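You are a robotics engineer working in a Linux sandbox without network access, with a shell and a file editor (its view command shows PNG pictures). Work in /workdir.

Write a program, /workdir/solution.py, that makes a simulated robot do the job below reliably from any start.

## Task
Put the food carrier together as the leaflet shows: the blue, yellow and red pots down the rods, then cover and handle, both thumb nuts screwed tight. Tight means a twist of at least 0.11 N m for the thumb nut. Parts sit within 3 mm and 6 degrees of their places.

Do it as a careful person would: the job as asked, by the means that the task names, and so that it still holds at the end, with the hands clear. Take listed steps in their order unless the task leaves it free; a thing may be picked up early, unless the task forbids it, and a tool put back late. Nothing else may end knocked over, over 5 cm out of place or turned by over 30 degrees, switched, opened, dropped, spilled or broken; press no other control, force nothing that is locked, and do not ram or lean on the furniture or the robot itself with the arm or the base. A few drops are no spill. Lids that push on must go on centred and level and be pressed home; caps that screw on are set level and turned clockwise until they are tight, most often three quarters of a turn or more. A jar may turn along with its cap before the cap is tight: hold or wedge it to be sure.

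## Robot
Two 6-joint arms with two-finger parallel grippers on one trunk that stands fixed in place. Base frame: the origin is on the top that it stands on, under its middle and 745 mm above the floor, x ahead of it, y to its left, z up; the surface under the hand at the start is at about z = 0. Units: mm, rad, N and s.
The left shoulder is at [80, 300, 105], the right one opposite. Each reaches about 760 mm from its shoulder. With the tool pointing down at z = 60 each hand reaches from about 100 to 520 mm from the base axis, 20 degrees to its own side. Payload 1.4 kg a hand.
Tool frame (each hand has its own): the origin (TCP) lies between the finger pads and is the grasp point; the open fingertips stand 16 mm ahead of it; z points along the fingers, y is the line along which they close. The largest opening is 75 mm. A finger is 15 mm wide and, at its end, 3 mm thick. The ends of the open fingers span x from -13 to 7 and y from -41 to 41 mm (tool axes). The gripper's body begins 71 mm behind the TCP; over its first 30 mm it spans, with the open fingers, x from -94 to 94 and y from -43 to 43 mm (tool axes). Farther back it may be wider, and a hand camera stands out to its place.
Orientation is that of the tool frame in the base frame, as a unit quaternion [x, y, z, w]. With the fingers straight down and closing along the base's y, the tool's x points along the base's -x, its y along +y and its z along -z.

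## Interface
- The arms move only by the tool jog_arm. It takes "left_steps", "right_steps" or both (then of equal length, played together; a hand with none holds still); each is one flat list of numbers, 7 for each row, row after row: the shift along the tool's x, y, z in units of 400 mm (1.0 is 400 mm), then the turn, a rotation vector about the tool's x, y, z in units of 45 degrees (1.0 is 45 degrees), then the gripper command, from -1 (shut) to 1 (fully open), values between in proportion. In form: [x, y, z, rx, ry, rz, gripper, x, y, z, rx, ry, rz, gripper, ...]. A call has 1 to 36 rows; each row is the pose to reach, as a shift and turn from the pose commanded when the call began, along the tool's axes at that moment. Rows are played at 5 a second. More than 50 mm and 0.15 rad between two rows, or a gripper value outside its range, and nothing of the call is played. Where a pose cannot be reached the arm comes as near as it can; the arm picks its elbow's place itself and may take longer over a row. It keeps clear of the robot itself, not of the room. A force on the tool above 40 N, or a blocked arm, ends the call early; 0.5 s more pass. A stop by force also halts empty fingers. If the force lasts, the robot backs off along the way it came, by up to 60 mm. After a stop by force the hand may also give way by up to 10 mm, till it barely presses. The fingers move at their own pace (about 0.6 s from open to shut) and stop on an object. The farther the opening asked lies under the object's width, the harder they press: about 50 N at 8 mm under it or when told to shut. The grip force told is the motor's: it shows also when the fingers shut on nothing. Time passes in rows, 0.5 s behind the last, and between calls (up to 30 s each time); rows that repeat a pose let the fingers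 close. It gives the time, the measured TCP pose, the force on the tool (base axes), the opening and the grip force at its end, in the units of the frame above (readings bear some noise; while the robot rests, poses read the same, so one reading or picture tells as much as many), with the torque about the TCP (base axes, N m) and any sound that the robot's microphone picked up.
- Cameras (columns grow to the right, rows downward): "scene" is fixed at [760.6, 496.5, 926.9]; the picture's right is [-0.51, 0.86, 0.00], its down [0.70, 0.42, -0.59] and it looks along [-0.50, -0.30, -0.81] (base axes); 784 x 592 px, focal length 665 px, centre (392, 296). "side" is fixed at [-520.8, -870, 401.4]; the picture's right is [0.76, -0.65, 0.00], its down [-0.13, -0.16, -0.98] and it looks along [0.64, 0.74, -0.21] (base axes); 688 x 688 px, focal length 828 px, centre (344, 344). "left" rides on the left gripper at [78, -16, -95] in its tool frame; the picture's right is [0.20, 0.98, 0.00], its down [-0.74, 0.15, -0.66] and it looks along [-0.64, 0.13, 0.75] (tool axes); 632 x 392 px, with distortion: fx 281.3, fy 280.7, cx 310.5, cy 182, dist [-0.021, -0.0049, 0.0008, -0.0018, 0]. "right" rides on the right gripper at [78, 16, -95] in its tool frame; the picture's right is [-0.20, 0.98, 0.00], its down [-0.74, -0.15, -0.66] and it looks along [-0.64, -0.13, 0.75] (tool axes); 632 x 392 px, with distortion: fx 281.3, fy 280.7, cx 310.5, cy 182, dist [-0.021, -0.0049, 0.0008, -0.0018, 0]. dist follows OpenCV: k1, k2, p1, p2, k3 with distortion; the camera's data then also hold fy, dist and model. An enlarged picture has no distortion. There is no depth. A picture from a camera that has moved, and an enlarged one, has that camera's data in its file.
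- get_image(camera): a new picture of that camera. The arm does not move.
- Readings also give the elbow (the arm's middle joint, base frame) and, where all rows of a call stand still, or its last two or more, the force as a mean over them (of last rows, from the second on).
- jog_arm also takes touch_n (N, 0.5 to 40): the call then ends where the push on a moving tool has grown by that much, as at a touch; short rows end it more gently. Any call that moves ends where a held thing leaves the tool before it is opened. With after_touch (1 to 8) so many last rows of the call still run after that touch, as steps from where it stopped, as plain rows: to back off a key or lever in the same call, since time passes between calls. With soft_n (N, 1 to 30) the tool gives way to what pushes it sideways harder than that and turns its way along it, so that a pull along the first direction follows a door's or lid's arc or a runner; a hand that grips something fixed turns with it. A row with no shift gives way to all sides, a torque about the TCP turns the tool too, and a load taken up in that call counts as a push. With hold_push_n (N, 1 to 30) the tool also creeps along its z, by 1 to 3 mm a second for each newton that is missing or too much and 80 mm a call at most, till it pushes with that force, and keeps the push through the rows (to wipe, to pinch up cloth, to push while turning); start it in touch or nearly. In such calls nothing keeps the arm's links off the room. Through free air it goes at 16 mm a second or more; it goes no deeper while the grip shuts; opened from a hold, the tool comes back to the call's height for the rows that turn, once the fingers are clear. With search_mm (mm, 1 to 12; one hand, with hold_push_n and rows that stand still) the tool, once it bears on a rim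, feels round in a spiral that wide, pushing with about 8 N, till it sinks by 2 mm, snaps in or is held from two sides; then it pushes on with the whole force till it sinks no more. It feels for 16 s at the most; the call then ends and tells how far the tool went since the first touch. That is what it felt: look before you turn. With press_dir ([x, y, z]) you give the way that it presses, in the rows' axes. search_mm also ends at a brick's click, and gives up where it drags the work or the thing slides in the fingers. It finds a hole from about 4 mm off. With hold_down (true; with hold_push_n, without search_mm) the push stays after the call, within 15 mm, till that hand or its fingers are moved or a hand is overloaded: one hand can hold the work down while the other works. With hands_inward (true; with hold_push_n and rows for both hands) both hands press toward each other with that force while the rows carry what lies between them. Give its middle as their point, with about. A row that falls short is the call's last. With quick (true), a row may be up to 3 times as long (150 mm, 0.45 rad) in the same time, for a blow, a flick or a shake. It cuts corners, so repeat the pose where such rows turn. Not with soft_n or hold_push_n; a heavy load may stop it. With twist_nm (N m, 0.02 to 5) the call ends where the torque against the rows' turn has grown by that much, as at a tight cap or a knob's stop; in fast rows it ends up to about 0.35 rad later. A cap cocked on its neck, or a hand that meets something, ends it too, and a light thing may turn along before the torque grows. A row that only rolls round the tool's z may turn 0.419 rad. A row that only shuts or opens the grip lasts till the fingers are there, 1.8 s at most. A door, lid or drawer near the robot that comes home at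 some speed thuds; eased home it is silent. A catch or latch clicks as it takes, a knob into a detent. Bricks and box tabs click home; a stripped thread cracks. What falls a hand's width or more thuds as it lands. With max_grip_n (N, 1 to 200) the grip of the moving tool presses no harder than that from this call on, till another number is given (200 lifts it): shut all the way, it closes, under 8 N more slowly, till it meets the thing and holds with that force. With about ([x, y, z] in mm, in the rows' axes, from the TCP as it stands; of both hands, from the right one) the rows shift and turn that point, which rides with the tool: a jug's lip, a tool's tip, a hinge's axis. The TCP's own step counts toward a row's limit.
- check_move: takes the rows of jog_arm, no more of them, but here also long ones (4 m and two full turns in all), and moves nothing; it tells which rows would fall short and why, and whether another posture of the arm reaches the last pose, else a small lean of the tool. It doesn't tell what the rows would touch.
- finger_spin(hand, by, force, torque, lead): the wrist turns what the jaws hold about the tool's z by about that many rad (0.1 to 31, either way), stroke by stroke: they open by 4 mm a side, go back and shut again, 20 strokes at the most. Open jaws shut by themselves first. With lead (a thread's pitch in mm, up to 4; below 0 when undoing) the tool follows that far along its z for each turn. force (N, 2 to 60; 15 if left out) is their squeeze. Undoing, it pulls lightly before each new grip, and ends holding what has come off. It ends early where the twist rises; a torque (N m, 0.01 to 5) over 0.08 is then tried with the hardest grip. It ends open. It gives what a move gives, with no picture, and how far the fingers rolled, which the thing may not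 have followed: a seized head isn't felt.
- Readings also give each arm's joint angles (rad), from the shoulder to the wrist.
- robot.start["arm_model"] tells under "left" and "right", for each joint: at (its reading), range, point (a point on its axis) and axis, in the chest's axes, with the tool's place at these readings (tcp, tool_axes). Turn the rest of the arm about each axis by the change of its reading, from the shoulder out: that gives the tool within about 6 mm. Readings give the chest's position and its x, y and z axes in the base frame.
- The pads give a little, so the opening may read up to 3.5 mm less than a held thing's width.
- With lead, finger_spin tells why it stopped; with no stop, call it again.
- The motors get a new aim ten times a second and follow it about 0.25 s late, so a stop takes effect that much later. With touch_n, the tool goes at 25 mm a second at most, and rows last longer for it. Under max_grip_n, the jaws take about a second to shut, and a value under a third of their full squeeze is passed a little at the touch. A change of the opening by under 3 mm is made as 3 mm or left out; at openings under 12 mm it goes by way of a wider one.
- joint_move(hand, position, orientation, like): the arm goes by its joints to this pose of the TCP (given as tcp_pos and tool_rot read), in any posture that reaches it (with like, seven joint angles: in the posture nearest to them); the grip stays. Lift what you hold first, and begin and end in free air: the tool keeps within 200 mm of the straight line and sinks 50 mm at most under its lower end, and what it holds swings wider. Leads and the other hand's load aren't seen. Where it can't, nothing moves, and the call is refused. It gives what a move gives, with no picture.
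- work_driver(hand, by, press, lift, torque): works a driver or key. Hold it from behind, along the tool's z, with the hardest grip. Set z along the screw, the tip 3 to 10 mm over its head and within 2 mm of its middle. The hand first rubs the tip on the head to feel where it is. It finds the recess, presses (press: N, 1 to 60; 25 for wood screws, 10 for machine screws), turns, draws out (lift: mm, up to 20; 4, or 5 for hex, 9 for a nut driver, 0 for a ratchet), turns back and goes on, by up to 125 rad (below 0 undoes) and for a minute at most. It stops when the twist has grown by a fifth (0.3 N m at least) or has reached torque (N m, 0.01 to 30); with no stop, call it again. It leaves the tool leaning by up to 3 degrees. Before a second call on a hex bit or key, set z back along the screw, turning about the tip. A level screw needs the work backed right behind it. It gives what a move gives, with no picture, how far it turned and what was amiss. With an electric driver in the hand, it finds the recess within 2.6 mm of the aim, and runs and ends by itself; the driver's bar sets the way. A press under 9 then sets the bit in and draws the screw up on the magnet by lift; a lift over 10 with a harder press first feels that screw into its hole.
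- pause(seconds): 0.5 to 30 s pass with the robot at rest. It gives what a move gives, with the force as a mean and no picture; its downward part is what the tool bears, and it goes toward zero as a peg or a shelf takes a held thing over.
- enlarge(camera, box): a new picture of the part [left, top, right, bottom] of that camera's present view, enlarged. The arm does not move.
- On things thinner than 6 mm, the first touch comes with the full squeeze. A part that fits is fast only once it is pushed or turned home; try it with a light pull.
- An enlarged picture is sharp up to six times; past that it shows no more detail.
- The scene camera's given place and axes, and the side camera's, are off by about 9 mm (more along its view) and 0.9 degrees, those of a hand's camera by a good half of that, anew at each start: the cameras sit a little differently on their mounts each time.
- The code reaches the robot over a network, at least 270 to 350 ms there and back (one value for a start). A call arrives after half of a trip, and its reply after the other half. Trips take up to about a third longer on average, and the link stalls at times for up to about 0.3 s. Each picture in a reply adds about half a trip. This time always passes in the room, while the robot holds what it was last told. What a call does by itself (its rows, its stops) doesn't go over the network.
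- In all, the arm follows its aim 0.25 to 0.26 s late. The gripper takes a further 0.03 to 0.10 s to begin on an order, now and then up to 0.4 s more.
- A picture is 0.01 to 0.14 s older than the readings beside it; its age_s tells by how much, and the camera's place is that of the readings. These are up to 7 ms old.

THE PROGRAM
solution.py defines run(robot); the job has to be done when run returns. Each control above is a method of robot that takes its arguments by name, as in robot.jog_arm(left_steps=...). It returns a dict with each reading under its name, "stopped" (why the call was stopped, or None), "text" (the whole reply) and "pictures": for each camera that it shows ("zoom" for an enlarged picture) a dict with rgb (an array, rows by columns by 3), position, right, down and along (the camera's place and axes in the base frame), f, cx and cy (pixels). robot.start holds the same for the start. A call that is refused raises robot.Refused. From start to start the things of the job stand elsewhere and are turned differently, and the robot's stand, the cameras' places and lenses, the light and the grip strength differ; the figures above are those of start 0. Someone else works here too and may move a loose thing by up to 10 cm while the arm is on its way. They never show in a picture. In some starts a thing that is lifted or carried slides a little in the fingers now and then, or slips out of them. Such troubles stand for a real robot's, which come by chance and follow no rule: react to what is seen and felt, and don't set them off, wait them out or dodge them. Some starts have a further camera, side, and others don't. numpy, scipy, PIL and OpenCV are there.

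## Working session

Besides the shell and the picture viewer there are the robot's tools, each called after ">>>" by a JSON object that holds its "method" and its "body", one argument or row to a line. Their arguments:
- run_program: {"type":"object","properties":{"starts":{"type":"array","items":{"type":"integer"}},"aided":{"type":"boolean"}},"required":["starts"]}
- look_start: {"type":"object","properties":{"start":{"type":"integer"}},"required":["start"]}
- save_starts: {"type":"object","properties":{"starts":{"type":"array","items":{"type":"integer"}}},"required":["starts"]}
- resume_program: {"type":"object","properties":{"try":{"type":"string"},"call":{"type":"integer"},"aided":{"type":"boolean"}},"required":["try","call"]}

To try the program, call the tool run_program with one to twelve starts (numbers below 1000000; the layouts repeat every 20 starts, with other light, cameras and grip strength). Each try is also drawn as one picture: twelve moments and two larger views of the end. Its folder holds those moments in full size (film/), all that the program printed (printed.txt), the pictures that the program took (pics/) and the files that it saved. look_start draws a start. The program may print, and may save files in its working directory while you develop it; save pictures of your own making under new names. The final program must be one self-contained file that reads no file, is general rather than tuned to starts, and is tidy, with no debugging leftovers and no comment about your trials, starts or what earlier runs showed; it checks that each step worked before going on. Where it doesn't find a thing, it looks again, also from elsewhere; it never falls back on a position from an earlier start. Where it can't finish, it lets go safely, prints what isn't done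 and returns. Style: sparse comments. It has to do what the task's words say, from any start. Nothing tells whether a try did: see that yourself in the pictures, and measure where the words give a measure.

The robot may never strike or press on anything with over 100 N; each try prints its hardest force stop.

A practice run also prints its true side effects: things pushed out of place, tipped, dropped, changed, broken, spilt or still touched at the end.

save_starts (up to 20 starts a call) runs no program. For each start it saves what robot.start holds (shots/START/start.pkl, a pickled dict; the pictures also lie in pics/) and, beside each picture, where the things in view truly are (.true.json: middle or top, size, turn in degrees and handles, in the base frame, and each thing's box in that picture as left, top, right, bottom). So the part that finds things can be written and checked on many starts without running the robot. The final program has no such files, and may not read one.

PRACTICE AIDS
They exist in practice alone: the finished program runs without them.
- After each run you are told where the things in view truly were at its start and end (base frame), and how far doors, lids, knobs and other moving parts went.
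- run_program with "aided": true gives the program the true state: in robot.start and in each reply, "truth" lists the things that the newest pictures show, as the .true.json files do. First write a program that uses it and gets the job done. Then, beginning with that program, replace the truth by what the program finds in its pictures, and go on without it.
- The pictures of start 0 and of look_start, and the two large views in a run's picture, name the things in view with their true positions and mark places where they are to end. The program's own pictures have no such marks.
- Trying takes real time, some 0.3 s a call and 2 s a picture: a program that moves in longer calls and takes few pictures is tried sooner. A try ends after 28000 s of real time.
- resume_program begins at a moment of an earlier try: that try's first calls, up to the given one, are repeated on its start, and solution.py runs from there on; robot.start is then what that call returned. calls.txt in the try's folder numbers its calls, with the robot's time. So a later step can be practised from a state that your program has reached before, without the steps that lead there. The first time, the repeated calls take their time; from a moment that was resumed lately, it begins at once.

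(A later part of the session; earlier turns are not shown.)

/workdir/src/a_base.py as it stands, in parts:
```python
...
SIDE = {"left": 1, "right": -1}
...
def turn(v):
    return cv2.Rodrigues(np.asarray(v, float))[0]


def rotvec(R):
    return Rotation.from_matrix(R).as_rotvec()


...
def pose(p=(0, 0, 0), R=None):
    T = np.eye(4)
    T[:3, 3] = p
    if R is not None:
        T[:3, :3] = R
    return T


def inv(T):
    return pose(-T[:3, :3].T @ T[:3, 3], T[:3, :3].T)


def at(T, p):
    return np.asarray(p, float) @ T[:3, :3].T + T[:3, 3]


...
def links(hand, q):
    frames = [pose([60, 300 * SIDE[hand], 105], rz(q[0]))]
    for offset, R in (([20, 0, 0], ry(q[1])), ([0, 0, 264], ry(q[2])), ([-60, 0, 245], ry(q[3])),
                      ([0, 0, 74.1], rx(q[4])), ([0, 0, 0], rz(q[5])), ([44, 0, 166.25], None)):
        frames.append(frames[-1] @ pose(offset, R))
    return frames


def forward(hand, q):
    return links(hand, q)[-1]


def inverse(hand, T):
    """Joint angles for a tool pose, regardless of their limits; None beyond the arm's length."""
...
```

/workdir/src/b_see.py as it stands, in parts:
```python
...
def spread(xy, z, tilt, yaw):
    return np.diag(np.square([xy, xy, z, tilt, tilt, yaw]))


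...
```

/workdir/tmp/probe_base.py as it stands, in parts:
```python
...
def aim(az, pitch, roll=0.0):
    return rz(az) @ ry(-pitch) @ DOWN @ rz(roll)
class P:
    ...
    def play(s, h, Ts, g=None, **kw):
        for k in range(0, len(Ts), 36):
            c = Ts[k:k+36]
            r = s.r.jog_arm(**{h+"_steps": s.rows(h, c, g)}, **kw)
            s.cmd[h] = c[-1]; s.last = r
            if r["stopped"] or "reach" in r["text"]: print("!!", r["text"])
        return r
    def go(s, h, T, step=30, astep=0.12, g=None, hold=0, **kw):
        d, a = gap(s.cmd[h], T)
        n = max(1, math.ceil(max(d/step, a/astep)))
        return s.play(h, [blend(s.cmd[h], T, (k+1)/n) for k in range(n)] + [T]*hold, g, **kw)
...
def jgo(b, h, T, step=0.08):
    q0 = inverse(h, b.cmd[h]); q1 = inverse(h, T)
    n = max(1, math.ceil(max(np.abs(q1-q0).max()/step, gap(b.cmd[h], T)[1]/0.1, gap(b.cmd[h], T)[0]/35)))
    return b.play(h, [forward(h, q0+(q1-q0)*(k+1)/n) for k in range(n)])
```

```bash
cd /workdir; cat tmp/probe_base.py tmp/armerr.py tmp/dev.py tmp/sheet.py
```

```text
import pickle
DOWN = np.diag([-1.0, 1.0, -1.0])
def aim(az, pitch, roll=0.0):
    return rz(az) @ ry(-pitch) @ DOWN @ rz(roll)
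class P:
    def __init__(s, robot):
        s.r = robot; s.last = robot.start; s.log = []
        s.cmd = {h: s.meas(h) for h in SIDE}; s.grip = {h: 1.0 for h in SIDE}
    def meas(s, h):
        return pose(s.last[h+"_tcp_pos"], Rotation.from_quat(s.last[h+"_tool_rot"]).as_matrix())
    def rows(s, h, Ts, g=None):
        out = []
        if g is not None: s.grip[h] = g
        for T in Ts:
            D = inv(s.cmd[h]) @ T
            out += list(D[:3,3]/400) + list(rotvec(D[:3,:3])/(math.pi/4)) + [s.grip[h]]
        return [float(x) for x in out]
    def play(s, h, Ts, g=None, **kw):
        for k in range(0, len(Ts), 36):
            c = Ts[k:k+36]
            r = s.r.jog_arm(**{h+"_steps": s.rows(h, c, g)}, **kw)
            s.cmd[h] = c[-1]; s.last = r
            if r["stopped"] or "reach" in r["text"]: print("!!", r["text"])
        return r
    def go(s, h, T, step=30, astep=0.12, g=None, hold=0, **kw):
        d, a = gap(s.cmd[h], T)
        n = max(1, math.ceil(max(d/step, a/astep)))
        return s.play(h, [blend(s.cmd[h], T, (k+1)/n) for k in range(n)] + [T]*hold, g, **kw)
    def err(s, h):
        m = s.meas(h); c = s.cmd[h]
        return np.round(m[:3,3]-c[:3,3],1), np.round(np.degrees(rotvec(m[:3,:3]@c[:3,:3].T)),2)
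    def q(s, h):
        return inverse(h, s.meas(h))
    def qerr(s, h):
        return np.round(np.degrees(s.q(h) - inverse(h, s.cmd[h])),2)
    def shot(s, cam, tag, box=None):
        r = s.r.get_image(camera=cam) if box is None else s.r.enlarge(camera=cam, box=[int(b) for b in box])
        pic = list(r["pictures"].values())[0]
        s.log.append(dict(tag=tag, cam=cam, pic=pic, meas={h: s.meas(h) for h in SIDE}, cmd=dict(s.cmd), gap={h: s.last[h+"_finger_gap"] for h in SIDE}, truth=r.get("truth")))
        return pic
    def save(s):
        pickle.dump(s.log, open("log.pkl", "wb"))
def things(robot):
    return {t["name"]+("2" if t["name"]=="thumb nut" and t["centre"][1]<min(u["centre"][1] for u in robot.start["truth"] if u["name"]=="thumb nut")+1 else ""): t for t in robot.start["truth"]}
def boxof(p, c, half):
    d = np.array(c) - p["position"]; z = d @ p["along"]
    u = p["cx"] + p["f"] * (d @ p["right"]) / z; v = p["cy"] + p["f"] * (d @ p["down"]) / z
    h = half * p["f"] / z; a = p["rgb"].shape[1]/p["rgb"].shape[0]
    return [u-h*a, v-h, u+h*a, v+h]
def mount(h):
    s = SIDE[h]
    along = unit([-0.64, 0.13*s, 0.75]); right = unit([0.2*s, 0.98, 0]); right = unit(right - along*(right@along))
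    return pose([78, -16*s, -95], np.c_[right, np.cross(along, right), along])
def lookpose(h, target, az, el, dist, up_px=0.25):
    d = np.array([math.cos(az)*math.cos(el), math.sin(az)*math.cos(el), -math.sin(el)])
    right = np.array([-math.sin(az), math.cos(az), 0])
    C = pose(np.array(target) - d*dist, np.c_[right, np.cross(d, right), d] @ rx(-up_px))
    return C @ inv(mount(h))
def jgo(b, h, T, step=0.08):
    q0 = inverse(h, b.cmd[h]); q1 = inverse(h, T)
    n = max(1, math.ceil(max(np.abs(q1-q0).max()/step, gap(b.cmd[h], T)[1]/0.1, gap(b.cmd[h], T)[0]/35)))
    return b.play(h, [forward(h, q0+(q1-q0)*(k+1)/n) for k in range(n)])
for f in ('src/a_base.py','src/b_see.py','src/c_parts.py','tmp/dev.py'): exec(open(f).read())
np.set_printoptions(precision=2,suppress=True,linewidth=200)
run=sys.argv[1]
LG=pickle.load(open(f'runs/{run}/log.pkl','rb')); th=LG[-1]['truth']
SH={'pot':POT,'cover':COVER,'handle':HANDLE,'frame':FRAME,'nut':NUT}
B={}
for n,t in th.items():
    for k in SH:
        if k in n and 'tray' not in n: B[n]=Body(pose(t['centre'][:2]+[t['foot_top_z'][0]],rz(math.radians(t['yaw']))),spread(.3,.2,.001,.005),SH[k])
def lock(v,bs,reach):
    T=[Trace(v,b,bs) for b in bs]; T=[t for t in T if len(t.P)>25]; bs=[t.body for t in T]
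    sh,sc=shift_scores(T,reach); best=None; c=v.cam; T0=c.T.copy(); covs=[b.cov for b in bs]
    for b in bs: b.cov=None
    for k in peaks(sc,2):
        d=sh[k]/v.f; c.T=T0@pose(R=turn([d[1],-d[0],0])); tt=fit([(v,b) for b in bs],reach=6); q=np.mean([t.quality() for t in tt])
        if best is None or q>best[0]: best=(q,c.T.copy())
    for b,cv in zip(bs,covs): b.cov=cv
    c.T=best[1]; return [(v,b) for b in bs],best[0]
prs=[]; V=[]; sc=None
for l in LG[:-1]:
    if l['cam']=='scene':
        sc=sc or Body(camera_pose(l['pic']),spread(10,10,.012,.012)); v=View(l['pic'],sc); p,q=lock(v,[B[l['tag'][2:]]],90); prs+=p; continue
    h=l['cam']; c=Body(camera_pose(l['pic']),spread(12,12,.05,.05)); v=View(l['pic'],c)
    v.blocks=[(l['meas'][h],hull(finger_points(s,75),4)) for s in (1,-1)]
    p,q=lock(v,list(B.values()),40); 
    if q>.55: prs+=p; V.append((l,v,q))
print(len(V),'views')
for it in range(3):
    for b in B.values():
        pp=[(v,x) for v,x in prs if x is b]; cv=[v.cam.cov for v,_ in pp]
        for v,_ in pp: v.cam.keep=v.cam.cov if v.cam.cov is not None else v.cam.keep; v.cam.cov=None
        if pp: fit(pp,reach=1.2)
        for v,_ in pp: v.cam.cov=v.cam.keep
    for c in {v.cam for v,_ in prs}:
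        pp=[(v,x) for v,x in prs if v.cam is c]; cv={x:x.cov for _,x in pp}
        for x in cv: x.cov=None
        fit(pp,reach=1.2)
        for x in cv: x.cov=cv[x]
print('scene',sc.drift()[:3],np.degrees(sc.drift()[3:]))
out=[dict(h=l['cam'],q=inverse(l['cam'],l['meas'][l['cam']]),T=v.cam.T,post=v.cam.post,dir=l['dir'],given=v.cam.prior,tool=l['meas'][l['cam']],qc=inverse(l['cam'],l['cmd'][l['cam']])) for l,v,q in V]
pickle.dump(out,open(f'tmp/cal_{run}.pkl','wb'))
for o,(l,v,q) in list(zip(out,V))[:int(sys.argv[2])]:
    d=v.cam.drift(); print(o['h'],round(q,2),o['q'],np.sign(o['dir']).astype(int),d[:3],np.degrees(d[3:]),np.sqrt(np.diag(o['post']))[:3])
import pickle, sys, time, json, glob
sys.path.insert(0,'/workdir/tmp')
from sheet import sheet
def draw(view, traces, up=1.0, crop=False):
    im = (255*(view.rgb/255.)**0.7).astype('uint8'); im = cv2.resize(im, None, fx=up, fy=up, interpolation=cv2.INTER_CUBIC); pts=[]
    for t in traces:
        if t.view is not view or not len(t.P): continue
        uv = view.project(at(t.body.T, t.P))[0]; pts.append(uv)
        for p, m in zip(uv, t.match):
            cv2.circle(im, tuple(int(round(v)) for v in ((p+.5)*up-.5)*16), 16, (0,255,0) if m > .5 else (255,0,255), -1, cv2.LINE_AA, 4)
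    if crop and pts:
        p=np.vstack(pts)*up; lo=np.maximum(p.min(0)-25,0).astype(int); hi=(p.max(0)+25).astype(int); im=im[lo[1]:hi[1],lo[0]:hi[0]]
    return im
import sys, pickle, cv2, numpy as np
def sheet(ims, labels, cols, w, out):
    ims=[cv2.resize(i,(w,int(round(i.shape[0]*w/i.shape[1]))),interpolation=cv2.INTER_AREA) for i in ims]
    h=max(i.shape[0] for i in ims); o=[]
    for i,f in zip(ims,labels):
        i=cv2.copyMakeBorder(np.ascontiguousarray(i),0,h-i.shape[0],0,0,cv2.BORDER_CONSTANT)
        cv2.putText(i,str(f),(4,14),0,0.45,(0,255,0),1); o.append(i)
    while len(o)%cols: o.append(np.zeros_like(o[0]))
    cv2.imwrite(out,np.vstack([np.hstack(o[k:k+cols]) for k in range(0,len(o),cols)])[:,:,::-1])
if __name__=='__main__':
    L=pickle.load(open(sys.argv[1],'rb')); idx=[int(i) for i in sys.argv[4:]]
    if not idx:
        for i,l in enumerate(L): print(i,l['tag'],l['cam'],l['pic']['f'])
    else: sheet([L[i]['pic']['rgb'] for i in idx],[f"{i} {L[i]['tag']}" for i in idx],int(sys.argv[2]),int(sys.argv[3]),'tmp/a.png')
```

View /workdir/start0/pics/000_scene.png

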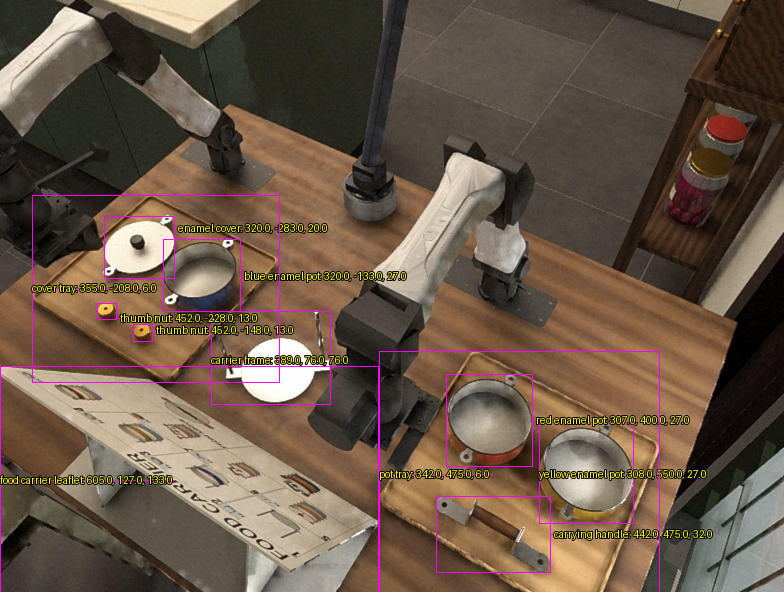

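```bash
cd /workdir; (time python3 tmp/armerr.py 007_start13 0) 2>&1 | tail -6; (time python3 tmp/armerr.py 007_start36 0) 2>&1 | tail -6; cat shots/0/pics/000_scene.true.json | head -60; cat tmp/p5.py
```

```text
45 views
scene [ 4.42  8.84 -1.62] [ 0.47 -0.09  0.6 ]

real	0m20.396s
user	0m25.485s
sys	0m1.301s
38 views
scene [ 5.08 -2.29  5.19] [ 0.14 -0.46 -0.2 ]

real	0m23.208s
user	0m26.005s
sys	0m1.447s
{"time_s": 0.0, "things": [{"name": "carrier frame", "centre": [389.0, 76.0, 76.0], "size": [162.0, 116.0, 153.0], "yaw": 127.0, "tilt": 0, "foot_top_z": [0.0, 153.0], "box": [211, 311, 330, 404]}, {"name": "blue enamel pot", "centre": [320.0, -133.0, 27.0], "size": [161.0, 121.0, 43.0], "yaw": 0.0, "tilt": 0, "foot_top_z": [5.0, 48.0], "box": [163, 239, 240, 311]}, {"name": "yellow enamel pot", "centre": [308.0, 550.0, 27.0], "size": [161.0, 121.0, 43.0], "yaw": 0.0, "tilt": 0, "foot_top_z": [5.0, 48.0], "box": [539, 422, 633, 523]}, {"name": "red enamel pot", "centre": [307.0, 400.0, 27.0], "size": [161.0, 121.0, 43.0], "yaw": 0.0, "tilt": 0, "foot_top_z": [5.0, 48.0], "box": [446, 374, 532, 466]}, {"name": "enamel cover", "centre": [320.0, -283.0, 20.0], "size": [161.0, 120.0, 29.0], "yaw": 0.0, "tilt": 0, "foot_top_z": [5.0, 34.0], "box": [104, 216, 174, 278]}, {"name": "carrying handle", "centre": [442.0, 475.0, 32.0], "size": [168.0, 24.0, 54.0], "yaw": -90.0, "tilt": 0, "foot_top_z": [5.0, 59.0], "box": [436, 496, 550, 572]}, {"name": "thumb nut", "centre": [452.0, -148.0, 13.0], "size": [26.0, 26.0, 16.0], "yaw": -90.0, "tilt": 0, "foot_top_z": [5.0, 21.0], "box": [133, 324, 152, 341]}, {"name": "thumb nut", "centre": [452.0, -228.0, 13.0], "size": [26.0, 26.0, 16.0], "yaw": -90.0, "tilt": 0, "foot_top_z": [5.0, 21.0], "box": [97, 303, 116, 319]}, {"name": "cover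 tray", "centre": [355.0, -208.0, 6.0], "size": [310.0, 290.0, 12.0], "yaw": -90.0, "tilt": 0, "foot_top_z": [0.0, 12.0], "box": [32, 195, 279, 382]}, {"name": "pot tray", "centre": [342.0, 475.0, 6.0], "size": [310.0, 290.0, 12.0], "yaw": -90.0, "tilt": 0, "foot_top_z": [0.0, 12.0], "box": [379, 351, 659, 592]}, {"name": "food carrier leaflet", "centre": [605.0, 127.0, 133.0], "size": [420.0, 193.0, 265.0], "yaw": -90.0, "tilt": 0, "foot_top_z": [0.0, 265.0], "box": [0, 366, 378, 592]}, {"name": "linen tray", "centre": [505.0, -203.0, -157.0], "size": [250.0, 290.0, 12.0], "yaw": -90.0, "tilt": 0, "foot_top_z": [-163.0, -151.0]}, {"name": "brown carton front bottom flap", "centre": [86.0, 237.0, -161.0], "handles": [[56.0, 273.0, -161.0]], "moves": "turns", "axis": [0.0, 1.0, 0.0], "pivot": [124.0, 237.0, -161.0], "now": 0.0, "shut_open": [90.0, 0.0]}]}def run(robot):
    b = P(robot); th = things(robot)
    home = {h: pose([250, 300*SIDE[h], 260], aim(0, math.radians(30))) for h in SIDE}
    for h in SIDE:
        b.go(h, pose([330, 300*SIDE[h], 160], aim(0, math.radians(8)))); jgo(b, h, home[h])
    C = lambda n: np.array(th[n]["centre"])
    sc = robot.start["pictures"]["scene"]; w = sc["rgb"].shape[1::-1]*2
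    for n in ("carrier frame", "enamel cover", "blue enamel pot", "red enamel pot", "yellow enamel pot"):
        b.shot("scene", "z "+n, np.clip(boxof(sc, C(n), 115 if "frame" in n else 90), 0, w))
    rs = np.random.RandomState(0)
    for h, names in (("left", ("red enamel pot", "yellow enamel pot", "carrier frame")), ("right", ("blue enamel pot", "enamel cover", "carrier frame"))):
        for n in names:
            c = C(n); az0 = math.atan2(c[1]-300*SIDE[h], c[0]-60); k = 0
            while k < 6:
                T = lookpose(h, c, az0+rs.uniform(-.8,.8), math.radians(rs.uniform(25,65)), rs.uniform(210,290)+(70 if "frame" in n else 0), rs.uniform(.1,.35))
                T = turned(T, T[:3,2]*rs.uniform(-.5,.5), c); q = inverse(h, T)
                if slack(q) < 0.1 or T[2,3] < (215 if "frame" in n else 110) or q[2] > 2.15: continue
                k += 1
                if "frame" in n and k == 1: jgo(b, h, home[h])
                for sgn in ((1, -1) if k <= 2 else (0,)):
                    d = sgn*rs.choice([-1,1], 6)*0.05 if sgn >= 0 else -d
                    if sgn: jgo(b, h, forward(h, q+d))
                    b.prev = b.q(h)
                    jgo(b, h, T)
                    b.shot(h, "v "+n, [60,0,572,320]); b.log[-1]["dir"] = b.q(h)-b.prev; b.log[-1]["q"] = b.last[h+"_joint angles"]
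        jgo(b, h, home[h])
    b.log.append(dict(tag="truth", truth=th, start=robot.start))
    b.save()
```

```bash
cd /workdir; cat > tmp/errfit.py <<'E'
for f in ('src/a_base.py','src/b_see.py','src/c_parts.py','tmp/dev.py'): exec(open(f).read())
np.set_printoptions(precision=2,suppress=True,linewidth=200)
def torques(h,q):
    F=links(h,q); ax=[2,1,1,1,0,2]
    ms=[(1,[0,0,132],1.2),(2,[-50,0,122],1.0),(3,[0,0,50],.4),(5,[10,0,70],.8)]
    out=np.zeros(6)
    for j in range(6):
        for k,p,m in ms:
            if k>=j: out[j]+=F[j][:3,ax[j]]@np.cross(at(F[k],p)-F[j][:3,3],[0,0,-9.81*m])/1000
    return out
def model(o,p,use):
    q=o['q'].copy(); h=o['h']
    if 'off' in use: q=q+p['off']
    if 'sag' in use: q=q+p['sag']*torques(h,o['q'])
    if 'lash' in use: q=q+p['lash']*np.sign(o['dir'])
    if 'lashg' in use: q=q+p['lashg']*np.tanh(torques(h,o['q'])/.05)
    if 'gain' in use: q=q+p['gain']*(o['q']-o['qm'])
    T=forward(h,q)@inv(o['tool'])@o['given']
    if 'mount' in use: T=T@pose(p['mount'][:3]*200,turn(p['mount'][3:]))
    if 'base' in use:
        S=pose([60,300*SIDE[h],0]); T=S@pose(p['base'][:3]*200,turn(p['base'][3:]))@inv(S)@T
    return T
def run(D,use,show=False):
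    def res(x,raw=False):
        p={u:x[6*i:6*i+6] for i,u in enumerate(use)}; r=[]
        for o in D:
            T=model(o,p,use); d=np.r_[o['T'][:3,3]-T[:3,3],rotvec(o['T'][:3,:3]@T[:3,:3].T)]
            r.append(d if raw else np.linalg.solve(np.linalg.cholesky(4*o['post']+spread(.4,.4,.002,.002)),d))
        return np.array(r) if raw else np.r_[np.ravel(r),x/.04]
    s=least_squares(res,np.zeros(6*len(use)),loss='soft_l1',f_scale=2); r=res(s.x,True)
    print('  ',use,'cost %.0f'%s.cost,'mm',1.48*np.median(abs(r[:,:3]),0),'deg',np.degrees(1.48*np.median(abs(r[:,3:]),0)))
    if show:
        sd=np.sqrt(np.diag(np.linalg.inv(s.jac.T@s.jac)))
        for i,u in enumerate(use):
            k=np.array([200]*3+[57.3]*3) if u in('mount','base') else 57.3
            print('       ',u,s.x[6*i:6*i+6]*k,'+-',sd[6*i:6*i+6]*k)
if __name__=='__main__':
  for r in ('007_start8','007_start13','007_start36'):
    A=pickle.load(open(f'tmp/cal_{r}.pkl','rb'))
    for h in SIDE:
        D=[o for o in A if o['h']==h]; qm=np.mean([o['q'] for o in D],0)
        for o in D: o['qm']=qm
        print(r,h,len(D))
        run(D,['mount']); run(D,['off','mount']); run(D,['off','mount','lash']); run(D,['off','mount','lash','base']);run(D,['off','mount','lash','gain']); run(D,['off','mount','lash','sag'],True)
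E
python3 tmp/errfit.py
```

```text
007_start8 left 24
   ['mount'] cost 530 mm [1.86 2.82 1.84] deg [0.87 0.92 0.25]
   ['off', 'mount'] cost 163 mm [1.78 1.72 0.6 ] deg [0.4  0.38 0.16]
   ['off', 'mount', 'lash'] cost 148 mm [1.94 1.44 0.62] deg [0.38 0.39 0.11]
   ['off', 'mount', 'lash', 'base'] cost 49 mm [0.76 0.47 0.76] deg [0.22 0.25 0.1 ]
   ['off', 'mount', 'lash', 'gain'] cost 123 mm [1.31 1.45 0.63] deg [0.33 0.38 0.18]
   ['off', 'mount', 'lash', 'sag'] cost 120 mm [1.58 1.47 0.5 ] deg [0.37 0.27 0.09]
        off [ 1.33 -0.83 -0.11  0.2   2.23 -1.26] +- [0.08 0.12 0.99 0.29 0.06 1.5 ]
        mount [ 0.61 -8.03  1.54 -0.87 -0.58 -0.2 ] +- [3.35 1.06 0.69 0.07 1.   1.13]
        lash [-0.12 -0.03 -0.02 -0.02 -0.04 -0.08] +- [0.02 0.03 0.02 0.02 0.03 0.03]
        sag [ 0.    0.08 -0.14  1.01  1.23  1.96] +- [2.29 0.02 0.19 0.16 0.52 2.2 ]
007_start8 right 22
   ['mount'] cost 368 mm [2.19 1.63 2.61] deg [0.41 0.7  0.19]
   ['off', 'mount'] cost 193 mm [2.14 0.79 1.32] deg [0.48 0.29 0.16]
   ['off', 'mount', 'lash'] cost 173 mm [1.85 0.78 1.38] deg [0.44 0.31 0.1 ]
   ['off', 'mount', 'lash', 'base'] cost 24 mm [0.3  0.36 0.28] deg [0.08 0.09 0.04]
   ['off', 'mount', 'lash', 'gain'] cost 123 mm [1.43 0.64 1.31] deg [0.21 0.16 0.15]
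   ['off', 'mount', 'lash', 'sag'] cost 116 mm [1.35 0.66 1.12] deg [0.22 0.21 0.12]
        off [ 1.02 -0.62 -1.71 -0.77  1.08 -1.1 ] +- [0.06 0.14 1.38 0.35 0.06 1.5 ]
        mount [ 3.24 -2.6  -4.73 -0.13  0.1  -0.64] +- [3.35 1.1  0.93 0.06 0.99 1.13]
        lash [-0.12 -0.02 -0.02 -0.02 -0.02  0.  ] +- [0.03 0.03 0.02 0.03 0.03 0.04]
        sag [ 0.    0.21  0.59  0.19 -4.89 -2.91] +- [2.29 0.03 0.26 0.23 0.83 2.59]
007_start13 left 22
   ['mount'] cost 375 mm [2.72 3.28 0.92] deg [0.69 0.67 0.19]
   ['off', 'mount'] cost 199 mm [1.68 2.11 1.27] deg [0.28 0.24 0.22]
   ['off', 'mount', 'lash'] cost 176 mm [1.89 2.07 1.19] deg [0.25 0.26 0.05]
   ['off', 'mount', 'lash', 'base'] cost 16 mm [0.44 0.3  0.36] deg [0.11 0.14 0.06]
   ['off', 'mount', 'lash', 'gain'] cost 108 mm [1.37 1.82 0.52] deg [0.28 0.22 0.27]
   ['off', 'mount', 'lash', 'sag'] cost 142 mm [1.35 1.99 0.49] deg [0.25 0.25 0.06]
        off [ 0.77 -1.72  1.86 -1.35  0.78  0.07] +- [0.09 0.13 0.95 0.33 0.08 1.5 ]
        mount [-2.43 -0.59  7.69 -0.64 -0.74  0.78] +- [3.11 1.17 0.92 0.07 1.   1.13]
        lash [-0.17  0.01 -0.01 -0.05 -0.09 -0.02] +- [0.03 0.03 0.02 0.02 0.03 0.03]
        sag [-0.    0.14 -0.17  0.42  1.33 -0.45] +- [2.29 0.02 0.17 0.14 0.59 2.08]
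007_start13 right 23
   ['mount'] cost 1133 mm [3.58 6.61 3.71] deg [1.62 1.05 0.29]
   ['off', 'mount'] cost 494 mm [3.75 3.51 1.55] deg [0.31 0.38 0.15]
   ['off', 'mount', 'lash'] cost 472 mm [3.66 3.18 1.75] deg [0.24 0.42 0.13]
   ['off', 'mount', 'lash', 'base'] cost 35 mm [0.64 0.54 0.49] deg [0.15 0.1  0.05]
   ['off', 'mount', 'lash', 'gain'] cost 261 mm [0.92 2.3  2.01] deg [0.24 0.17 0.13]
   ['off', 'mount', 'lash', 'sag'] cost 290 mm [1.36 1.99 1.87] deg [0.25 0.25 0.09]
        off [-1.41  2.28  0.14  3.29 -0.71  1.13] +- [0.07 0.2  0.96 0.25 0.1  1.54]
        mount [-6.   -4.06  2.45  0.05  0.71 -0.66] +- [3.33 0.86 0.7  0.1  1.01 1.16]
        lash [-0.12 -0.05 -0.02 -0.05 -0.1  -0.05] +- [0.02 0.03 0.03 0.03 0.03 0.03]
        sag [-0.   -0.09 -0.61  2.94 -0.72 -1.14] +- [2.29 0.02 0.19 0.14 0.53 2.23]
007_start36 left 16
   ['mount'] cost 143 mm [1.07 1.16 0.5 ] deg [0.29 0.18 0.22]
   ['off', 'mount'] cost 107 mm [0.93 0.95 0.55] deg [0.18 0.19 0.19]
   ['off', 'mount', 'lash'] cost 88 mm [0.98 0.49 0.58] deg [0.25 0.19 0.09]
   ['off', 'mount', 'lash', 'base'] cost 50 mm [0.41 0.72 0.45] deg [0.13 0.15 0.07]
   ['off', 'mount', 'lash', 'gain'] cost 64 mm [0.59 0.39 0.92] deg [0.24 0.13 0.1 ]
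   ['off', 'mount', 'lash', 'sag'] cost 73 mm [0.83 0.77 0.58] deg [0.24 0.12 0.1 ]
        off [-0.48 -0.82 -0.81 -0.32 -0.25  1.58] +- [0.08 0.14 1.08 0.33 0.09 1.59]
        mount [-2.21  1.76 11.78 -0.11 -0.61  1.46] +- [3.15 1.26 0.99 0.08 1.04 1.2 ]
        lash [-0.15 -0.03 -0.01 -0.02 -0.11 -0.05] +- [0.03 0.03 0.02 0.03 0.04 0.04]
        sag [-0.    0.11  0.41 -0.15 -0.52 -0.11] +- [2.29 0.02 0.24 0.41 0.77 2.18]
007_start36 right 22
   ['mount'] cost 453 mm [1.   1.25 2.85] deg [0.81 0.67 0.23]
   ['off', 'mount'] cost 274 mm [0.99 1.62 1.38] deg [0.49 0.33 0.21]
   ['off', 'mount', 'lash'] cost 255 mm [1.14 1.68 1.25] deg [0.4  0.28 0.13]
   ['off', 'mount', 'lash', 'base'] cost 103 mm [0.45 0.36 0.24] deg [0.17 0.06 0.09]
   ['off', 'mount', 'lash', 'gain'] cost 226 mm [0.94 1.09 1.2 ] deg [0.35 0.3  0.3 ]
   ['off', 'mount', 'lash', 'sag'] cost 239 mm [1.02 2.02 1.1 ] deg [0.35 0.41 0.12]
        off [ 0.    0.67 -2.18  0.98  0.73 -1.74] +- [0.07 0.16 0.99 0.23 0.09 1.55]
        mount [ 2.34  0.4   4.87  0.63 -0.31 -0.36] +- [3.25 0.78 0.63 0.09 1.02 1.18]
        lash [-0.13 -0.03  0.01  0.02 -0.07  0.01] +- [0.03 0.03 0.03 0.03 0.04 0.04]
        sag [ 0.    0.05  0.33  0.3  -1.38 -2.11] +- [2.29 0.02 0.21 0.15 0.57 2.33]
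```

```bash
cd /workdir; cat > tmp/errfit2.py <<'E'
exec(open('tmp/errfit.py').read().split("if __name__")[0])
for r in ('007_start8','007_start13','007_start36'):
    A=pickle.load(open(f'tmp/cal_{r}.pkl','rb'))
    for h in SIDE:
        D=[o for o in A if o['h']==h]; qm=np.mean([o['q'] for o in D],0)
        for o in D: o['qm']=qm
        print(r,h,len(D))
        run(D,['mount','lash','base']); run(D,['off','mount','lash','base'],True);run(D,['off','mount','lash','base','gain']); run(D,['off','mount','lash','base','sag'])
E
python3 tmp/errfit2.py
```

```text
007_start8 left 24
   ['mount', 'lash', 'base'] cost 291 mm [1.02 1.52 1.55] deg [0.34 0.5  0.14]
   ['off', 'mount', 'lash', 'base'] cost 49 mm [0.76 0.47 0.76] deg [0.22 0.25 0.1 ]
        off [ 0.34  0.47  0.49 -1.09  2.08 -1.02] +- [1.63 0.12 0.4  0.35 0.08 1.5 ]
        mount [-1.28 -3.73 -1.67 -0.76  0.1  -0.75] +- [3.31 0.85 0.57 0.05 0.99 1.13]
        lash [-0.14 -0.01 -0.01 -0.02 -0.08 -0.07] +- [0.02 0.02 0.02 0.02 0.03 0.03]
        base [-1.16  2.12  0.72  0.08 -0.88  0.34] +- [0.35 0.43 1.4  0.05 0.08 1.63]
   ['off', 'mount', 'lash', 'base', 'gain'] cost 40 mm [0.66 0.41 0.72] deg [0.18 0.17 0.07]
   ['off', 'mount', 'lash', 'base', 'sag'] cost 31 mm [0.71 0.32 0.61] deg [0.14 0.1  0.06]
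007_start8 right 22
   ['mount', 'lash', 'base'] cost 81 mm [0.65 0.48 0.44] deg [0.16 0.43 0.05]
   ['off', 'mount', 'lash', 'base'] cost 24 mm [0.3  0.36 0.28] deg [0.08 0.09 0.04]
        off [-0.    0.89 -0.34  0.42  0.58 -1.09] +- [1.62 0.12 0.28 0.24 0.07 1.52]
        mount [ 0.3  -4.45 -1.7  -0.04  0.91 -1.02] +- [3.36 1.12 0.95 0.05 1.   1.14]
        lash [-0.16 -0.02 -0.01 -0.02 -0.07 -0.02] +- [0.02 0.02 0.02 0.02 0.03 0.03]
        base [-0.11  2.66 -2.89 -0.14 -1.15 -0.  ] +- [0.5  0.37 1.24 0.08 0.09 1.62]
   ['off', 'mount', 'lash', 'base', 'gain'] cost 18 mm [0.28 0.2  0.38] deg [0.06 0.12 0.05]
   ['off', 'mount', 'lash', 'base', 'sag'] cost 18 mm [0.28 0.23 0.41] deg [0.09 0.11 0.05]
007_start13 left 22
   ['mount', 'lash', 'base'] cost 158 mm [0.67 1.32 0.61] deg [0.31 0.17 0.08]
   ['off', 'mount', 'lash', 'base'] cost 16 mm [0.44 0.3  0.36] deg [0.11 0.14 0.06]
        off [ 0.07  0.3  -0.09 -1.19  0.42 -0.04] +- [1.62 0.11 0.32 0.27 0.08 1.5 ]
        mount [-2.14 -0.39  7.68 -0.45 -0.46  0.41] +- [3.08 0.8  0.56 0.06 0.99 1.13]
        lash [-0.16  0.   -0.01 -0.02 -0.09 -0.03] +- [0.02 0.02 0.02 0.02 0.03 0.03]
        base [-4.03 -0.59 -1.95 -0.05 -0.65  0.07] +- [0.36 0.47 1.13 0.05 0.08 1.62]
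   ['off', 'mount', 'lash', 'base', 'gain'] cost 12 mm [0.4  0.31 0.26] deg [0.07 0.11 0.05]
   ['off', 'mount', 'lash', 'base', 'sag'] cost 11 mm [0.37 0.27 0.31] deg [0.07 0.09 0.06]
007_start13 right 23
   ['mount', 'lash', 'base'] cost 710 mm [0.52 3.06 1.61] deg [1.2  0.51 0.35]
   ['off', 'mount', 'lash', 'base'] cost 35 mm [0.64 0.54 0.49] deg [0.15 0.1  0.05]
        off [-0.08  0.68 -0.23  3.46 -0.98  1.02] +- [1.62 0.12 0.23 0.19 0.08 1.5 ]
        mount [-2.03  0.74 -2.12  0.08 -0.33  0.35] +- [3.25 0.71 0.54 0.07 0.99 1.13]
        lash [-0.16 -0.05 -0.01 -0.04 -0.07 -0.05] +- [0.02 0.03 0.02 0.03 0.03 0.03]
        base [13.53 -5.11 -3.92 -0.32 -0.77 -0.08] +- [0.47 0.35 0.88 0.08 0.08 1.62]
   ['off', 'mount', 'lash', 'base', 'gain'] cost 24 mm [0.51 0.56 0.36] deg [0.09 0.08 0.04]
   ['off', 'mount', 'lash', 'base', 'sag'] cost 20 mm [0.54 0.55 0.37] deg [0.11 0.05 0.02]
007_start36 left 16
   ['mount', 'lash', 'base'] cost 79 mm [0.5  0.78 0.53] deg [0.27 0.26 0.09]
   ['off', 'mount', 'lash', 'base'] cost 50 mm [0.41 0.72 0.45] deg [0.13 0.15 0.07]
        off [-0.12  0.54  0.18  0.07 -0.68  1.61] +- [1.62 0.2  0.56 0.54 0.11 1.6 ]
        mount [-1.71  1.24 12.55 -0.02 -0.79  1.72] +- [3.18 0.99 0.77 0.08 1.06 1.21]
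        lash [-0.16 -0.02 -0.01 -0.02 -0.11 -0.05] +- [0.03 0.03 0.02 0.03 0.03 0.04]
        base [ 1.23 -3.52 -1.8  -0.18 -0.86 -0.12] +- [0.76 0.57 2.56 0.12 0.16 1.62]
   ['off', 'mount', 'lash', 'base', 'gain'] cost 48 mm [0.32 0.61 0.4 ] deg [0.12 0.09 0.07]
   ['off', 'mount', 'lash', 'base', 'sag'] cost 49 mm [0.36 0.64 0.49] deg [0.13 0.14 0.06]
007_start36 right 22
   ['mount', 'lash', 'base'] cost 296 mm [0.43 1.41 1.18] deg [0.4  0.55 0.1 ]
   ['off', 'mount', 'lash', 'base'] cost 103 mm [0.45 0.36 0.24] deg [0.17 0.06 0.09]
        off [ 0.12  0.77  0.03  1.35  0.77 -0.83] +- [1.62 0.12 0.24 0.21 0.08 1.5 ]
        mount [-0.78  0.18  3.25  0.45  0.34 -0.43] +- [3.17 0.63 0.49 0.07 0.98 1.14]
        lash [-0.16 -0.05 -0.01 -0.03 -0.05 -0.  ] +- [0.02 0.03 0.02 0.03 0.03 0.03]
        base [ 7.55  2.83 -1.94 -0.05 -0.97  0.12] +- [0.47 0.35 0.87 0.08 0.09 1.62]
   ['off', 'mount', 'lash', 'base', 'gain'] cost 95 mm [0.3  0.35 0.34] deg [0.09 0.07 0.08]
   ['off', 'mount', 'lash', 'base', 'sag'] cost 92 mm [0.33 0.34 0.27] deg [0.07 0.07 0.08]
```

```bash
cd /workdir
cat > tmp/dead.py <<'E'
exec(open('tmp/errfit.py').read().split("if __name__")[0])
for r in ('007_start8','007_start13','007_start36'):
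    LG=pickle.load(open(f'runs/{r}/log.pkl','rb'))
    for h in SIDE:
        D=[l for l in LG[:-1] if l['cam']==h]
        q=np.array([inverse(h,l['meas'][h]) for l in D]); e=np.degrees(q-np.array([inverse(h,l['cmd'][h]) for l in D])); d=np.array([l['dir'] for l in D]); tq=np.array([torques(h,x) for x in q])
        print(r,h)
        for j in range(6):
            k=abs(d[:,j])>.015; A=np.c_[np.sign(d[k,j]),np.ones(k.sum()),tq[k,j]-tq[k,j].mean(),np.sign(d[k,j])*(abs(tq[k,j])-abs(tq[k,j]).mean())]
            c=np.linalg.lstsq(A,e[k,j],rcond=1e-3)[0]; print('  ',j,c,'res %.3f'%np.std(A@c-e[k,j]),'res simple %.3f'%np.std(A[:,:2]@c[:2]-e[k,j]),'tq %.2f %.2f'%(tq[k,j].mean(),tq[k,j].std()))
E
python3 tmp/dead.py
```

```text
007_start8 left
   0 [-0.24 -0.03  0.    0.  ] res 0.196 res simple 0.196 tq 0.00 0.00
   1 [-0.47  0.14 -0.02 -0.09] res 0.163 res simple 0.210 tq 3.45 1.49
   2 [-0.55 -0.   -0.34  0.38] res 0.263 res simple 0.269 tq 4.35 0.12
   3 [-0.66  0.04  0.05 -0.07] res 0.215 res simple 0.216 tq 0.27 0.17
   4 [-0.59 -0.05  0.5   0.63] res 0.143 res simple 0.151 tq -0.01 0.09
   5 [ -0.43   0.03  -6.12 -20.05] res 0.243 res simple 0.272 tq -0.00 0.01
007_start8 right
   0 [-0.27  0.    0.    0.  ] res 0.229 res simple 0.229 tq 0.00 0.00
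   1 [-0.45 -0.23 -0.14 -0.09] res 0.285 res simple 0.359 tq 3.63 1.39
   2 [-0.61  0.5  -2.08 -1.2 ] res 0.411 res simple 0.533 tq 4.35 0.13
   3 [-0.49 -0.1  -0.21 -0.54] res 0.307 res simple 0.315 tq 0.26 0.14
   4 [-0.48 -0.02 -0.03 -0.05] res 0.174 res simple 0.174 tq -0.02 0.04
   5 [-0.22 -0.09 20.07  1.99] res 0.188 res simple 0.235 tq 0.00 0.01
007_start13 left
   0 [-0.2  -0.05  0.    0.  ] res 0.220 res simple 0.220 tq 0.00 0.00
   1 [-0.44  0.05  0.02 -0.04] res 0.255 res simple 0.265 tq 3.06 1.80
   2 [-0.6   0.01  0.48  0.11] res 0.305 res simple 0.313 tq 4.32 0.15
   3 [-0.69  0.08 -0.   -0.06] res 0.177 res simple 0.178 tq 0.28 0.19
   4 [-0.61  0.01  0.72 -0.01] res 0.187 res simple 0.192 tq 0.02 0.06
   5 [-0.32 -0.    2.89  7.34] res 0.261 res simple 0.264 tq -0.00 0.01
007_start13 right
   0 [-0.28 -0.16  0.    0.  ] res 0.247 res simple 0.247 tq 0.00 0.00
   1 [-0.56 -0.05 -0.16 -0.11] res 0.319 res simple 0.428 tq 4.22 1.77
   2 [-0.4   0.24 -0.49  0.19] res 0.527 res simple 0.530 tq 4.36 0.15
   3 [-0.45 -0.18 -0.    0.27] res 0.364 res simple 0.368 tq 0.26 0.21
   4 [-0.46 -0.06  0.38  0.85] res 0.181 res simple 0.189 tq -0.04 0.08
   5 [-0.32 -0.1  -1.09  1.54] res 0.231 res simple 0.231 tq 0.01 0.01
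007_start36 left
   0 [-0.23 -0.03  0.    0.  ] res 0.176 res simple 0.176 tq 0.00 0.00
   1 [-0.45  0.2   0.03 -0.11] res 0.198 res simple 0.271 tq 3.22 1.72
   2 [-0.54 -0.11 -0.    0.25] res 0.264 res simple 0.266 tq 4.32 0.14
   3 [-0.58  0.13 -0.19  0.11] res 0.188 res simple 0.192 tq 0.26 0.18
   4 [-0.61 -0.04  1.08  0.08] res 0.132 res simple 0.150 tq 0.01 0.07
   5 [-0.37  0.   -3.21  0.11] res 0.175 res simple 0.176 tq -0.00 0.01
007_start36 right
   0 [-0.23  0.06  0.    0.  ] res 0.118 res simple 0.118 tq 0.00 0.00
   1 [-0.62  0.07  0.03 -0.06] res 0.189 res simple 0.216 tq 4.19 1.75
   2 [-0.49  0.18  0.28 -0.13] res 0.345 res simple 0.349 tq 4.36 0.15
   3 [-0.54 -0.07  0.15 -0.04] res 0.242 res simple 0.244 tq 0.28 0.23
   4 [-0.51  0.1  -0.02 -0.75] res 0.100 res simple 0.108 tq -0.04 0.08
   5 [-0.45  0.02  3.55 -7.19] res 0.127 res simple 0.141 tq 0.00 0.01
```

```bash
cd /workdir; cat > tmp/p6.py <<'E'
def run(robot):
    b = P(robot); h = "left"
    print({k: v for k, v in robot.start.items() if k.startswith("left")})
    b.go(h, pose([330, 300, 160], aim(0, math.radians(8))))
    T = pose([380, 200, 230], aim(-0.4, math.radians(30))); jgo(b, h, T)
    q0 = inverse(h, T); out = []
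    def rec(tag): out.append((tag, inverse(h, b.cmd[h]) - q0, b.q(h) - q0, b.last[h+"_wrist_force"], b.last[h+"_torque"], b.last["time_s"]))
    for d in list(np.arange(0.15, 1.6, 0.15)) + list(np.arange(1.35, -1.3, -0.15)):
        b.play(h, [forward(h, q0 + math.radians(d))]); rec("s")
    for k in range(3):
        b.last = robot.pause(seconds=2); rec("p")
    cur = d
    for d, n in ((1.0, 5), (-1.0, 5), (1.0, 2), (-1.0, 2), (1.0, 1), (-1.0, 1), (1.0, 10), (-1, 10), (3, 5), (-3, 5)):
        b.play(h, [forward(h, q0 + math.radians(cur + (d-cur)*(k+1)/n)) for k in range(n)]); rec("r%d" % n); cur = d
        b.last = robot.pause(seconds=0.5); rec("p")
    np.set_printoptions(precision=2, suppress=True, linewidth=200)
    for t, c, q, f, tq, tt in out: print(t, "%.2f" % math.degrees(c[0]), np.degrees(q), np.array(f), np.array(tq), tt)
    print(b.last["text"])
E
cat src/a_base.py tmp/probe_base.py tmp/p6.py > solution.py
```

```text
(no output)
```

>>> {"method": "run_program", "body": {
  "starts": [1]
}}

```text
start 1: the program ran to its end; ended at 72 s after 53 calls; force stops 0; side effects: none; picture: runs/008_start1/film.png
truly, at the start (base frame, mm): carrier frame middle [389.0, 165.0, 76.0], turned -72.0 degrees; blue enamel pot middle [320.0, -83.0, 27.0], turned 0.0 degrees; yellow enamel pot middle [305.0, 605.0, 27.0], turned 2.0 degrees; red enamel pot middle [310.0, 455.0, 27.0], turned 2.0 degrees; enamel cover middle [320.0, -233.0, 20.0], turned 0.0 degrees; carrying handle middle [443.0, 535.0, 32.0], turned -88.0 degrees; thumb nut middle [452.0, -98.0, 13.0], turned -90.0 degrees; thumb nut middle [452.0, -178.0, 13.0], turned -90.0 degrees; cover tray middle [355.0, -158.0, 6.0], turned -90.0 degrees; food carrier leaflet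 middle [609.0, 262.0, 133.0], turned -91.0 degrees; pot tray middle [343.0, 532.0, 6.0], turned -88.0 degrees; pane tray middle [200.0, -153.0, -149.0], turned -90.0 degrees
truly, at the end (base frame, mm): carrier frame middle [389.0, 165.0, 76.0], turned -72.0 degrees; blue enamel pot middle [320.0, -83.0, 27.0], turned 0.0 degrees; yellow enamel pot middle [305.0, 605.0, 27.0], turned 2.0 degrees; red enamel pot middle [310.0, 455.0, 27.0], turned 2.0 degrees; enamel cover middle [320.0, -233.0, 20.0], turned 0.0 degrees; carrying handle middle [443.0, 535.0, 32.0], turned -88.0 degrees; thumb nut middle [452.0, -98.0, 13.0], turned -90.0 degrees; thumb nut middle [452.0, -178.0, 13.0], turned -90.0 degrees; cover tray middle [355.0, -158.0, 6.0], turned -90.0 degrees; food carrier leaflet middle [609.0, 262.0, 133.0], turned -91.0 degrees; pane tray middle [200.0, -153.0, -149.0], turned -90.0 degrees; pot tray middle [343.0, 532.0, 6.0], turned -88.0 degrees
0.01  0.06 -0.08] 40.7
r5 1.00 [0.69 0.19 0.8  0.21 0.2  0.37] [-0.5 -0.7  0.3] [ 0.   -0.03  0.07] 42.5
p 1.00 [0.63 0.3  0.67 0.34 0.07 0.35] [0.5 0.1 1.9] [ 0.   -0.05  0.05] 43.8
r5 -1.00 [-0.83 -0.5  -0.3  -0.46 -0.32 -0.59] [ 2.6 -0.3  1.5] [ 0.11  0.1  -0.09] 45.7
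p -1.00 [-0.9  -0.5  -0.32 -0.45 -0.42 -0.49] [ 0.2  0.5 -0.6] [-0.01  0.07 -0.04] 47.0
r2 1.00 [0.69 0.02 0.7  0.34 0.37 0.59] [-0.5 -0.4  0.3] [ 0.04 -0.04  0.06] 48.3
p 1.00 [0.71 0.01 0.7  0.35 0.38 0.6 ] [ 0.3 -1.   1.5] [ 0.03 -0.05  0.08] 49.6
r2 -1.00 [-0.89 -0.36 -0.15 -0.5  -0.65 -0.55] [ 0.5  0.2 -0.6] [0.05 0.14 0.01] 50.9
p -1.00 [-0.93 -0.34 -0.2  -0.46 -0.64 -0.47] [ 0.7  0.4 -1. ] [ 0.04  0.05 -0.06] 52.2
r1 1.00 [0.73 0.06 0.81 0.31 0.43 0.73] [ 1.  -0.9  1.2] [0.02 0.   0.07] 53.2
p 1.00 [ 0.68 -0.08  1.06  0.09  0.25  0.61] [ 0.  -1.5  1.2] [ 0.   -0.04  0.06] 54.5
r1 -1.00 [-0.58 -0.34 -0.45 -0.21 -0.59 -0.63] [ 2.9 -0.9  2.3] [0.09 0.06 0.06] 55.6
p -1.00 [-0.69 -0.46 -0.32 -0.34 -0.62 -0.6 ] [ 0.4 -0.2 -0.6] [0.04 0.06 0.01] 56.8
r10 1.00 [0.59 0.41 0.87 0.36 0.22 0.4 ] [ 0.6 -0.6  0.9] [ 0.02 -0.05  0.08] 59.7
p 1.00 [0.59 0.42 0.87 0.36 0.19 0.27] [ 0.8 -0.4  1.9] [-0.01 -0.04  0.02] 61.0
r10 -1.00 [-0.78 -0.78 -0.29 -0.8  -0.03 -0.24] [ 3.2 -0.2  2.6] [ 0.01  0.05 -0.06] 63.8
p -1.00 [-0.83 -0.79 -0.26 -0.82 -0.19 -0.36] [ 1.9 -1.1 -0.1] [-0.02  0.05 -0.09] 65.2
r5 3.00 [2.87 2.17 3.06 2.04 2.39 2.66] [-2.5  0.6 -1.5] [-0.03 -0.12  0.03] 67.0
p 3.00 [2.83 2.16 3.08 2.04 2.37 2.62] [-0.9 -0.8  0.5] [ 0.02 -0.07  0.06] 68.3
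r5 -3.00 [-2.74 -2.89 -1.59 -2.81 -2.17 -2.39] [-0.8  1.5 -3.5] [-0.06 -0.01 -0.05] 70.1
p -3.00 [-2.78 -2.86 -1.67 -2.76 -2.19 -2.43] [ 0.2  0.1 -1.9] [-0.02  0.04 -0.05] 71.4
time_s: 71.4
left_tcp_pos: [383.2, 186.4, 260.0]
left_tool_rot: [0.187, 0.929, -0.053, 0.314]
left_wrist_force: [0.2, 0.1, -1.9]
left_mean force: [0.01, 0.54, -1.41]
left_torque: [-0.02, 0.04, -0.05]
left_finger_gap: 74.9
left_grasp_force: 0.1
left_joint angles: [0.335, -0.056, 0.0, 1.417, 1.131, 1.552, -0.056]
left_elbow: [64.9, 297.9, 369.0]
right_tcp_pos: [395.9, -294.5, 122.7]
right_tool_rot: [0.002, 1.0, 0.006, -0.014]
right_wrist_force: [0.0, -0.4, 0.7]
right_mean force: [0.09, -0.08, 0.09]
right_torque: [0.01, 0.0, -0.03]
right_finger_gap: 74.9
right_grasp_force: 0.0
right_joint angles: [0.009, 0.452, 0.0, 1.283, 1.435, 1.559, 0.012]
right_elbow: [195.0, -298.9, 342.0]
chest position: [-0.0, 0.0, 105.1]
chest axes: [[1.0, 0.0, 0.0], [0.0, 1.0, 0.0], [0.0, 0.0, 1.0]]
```

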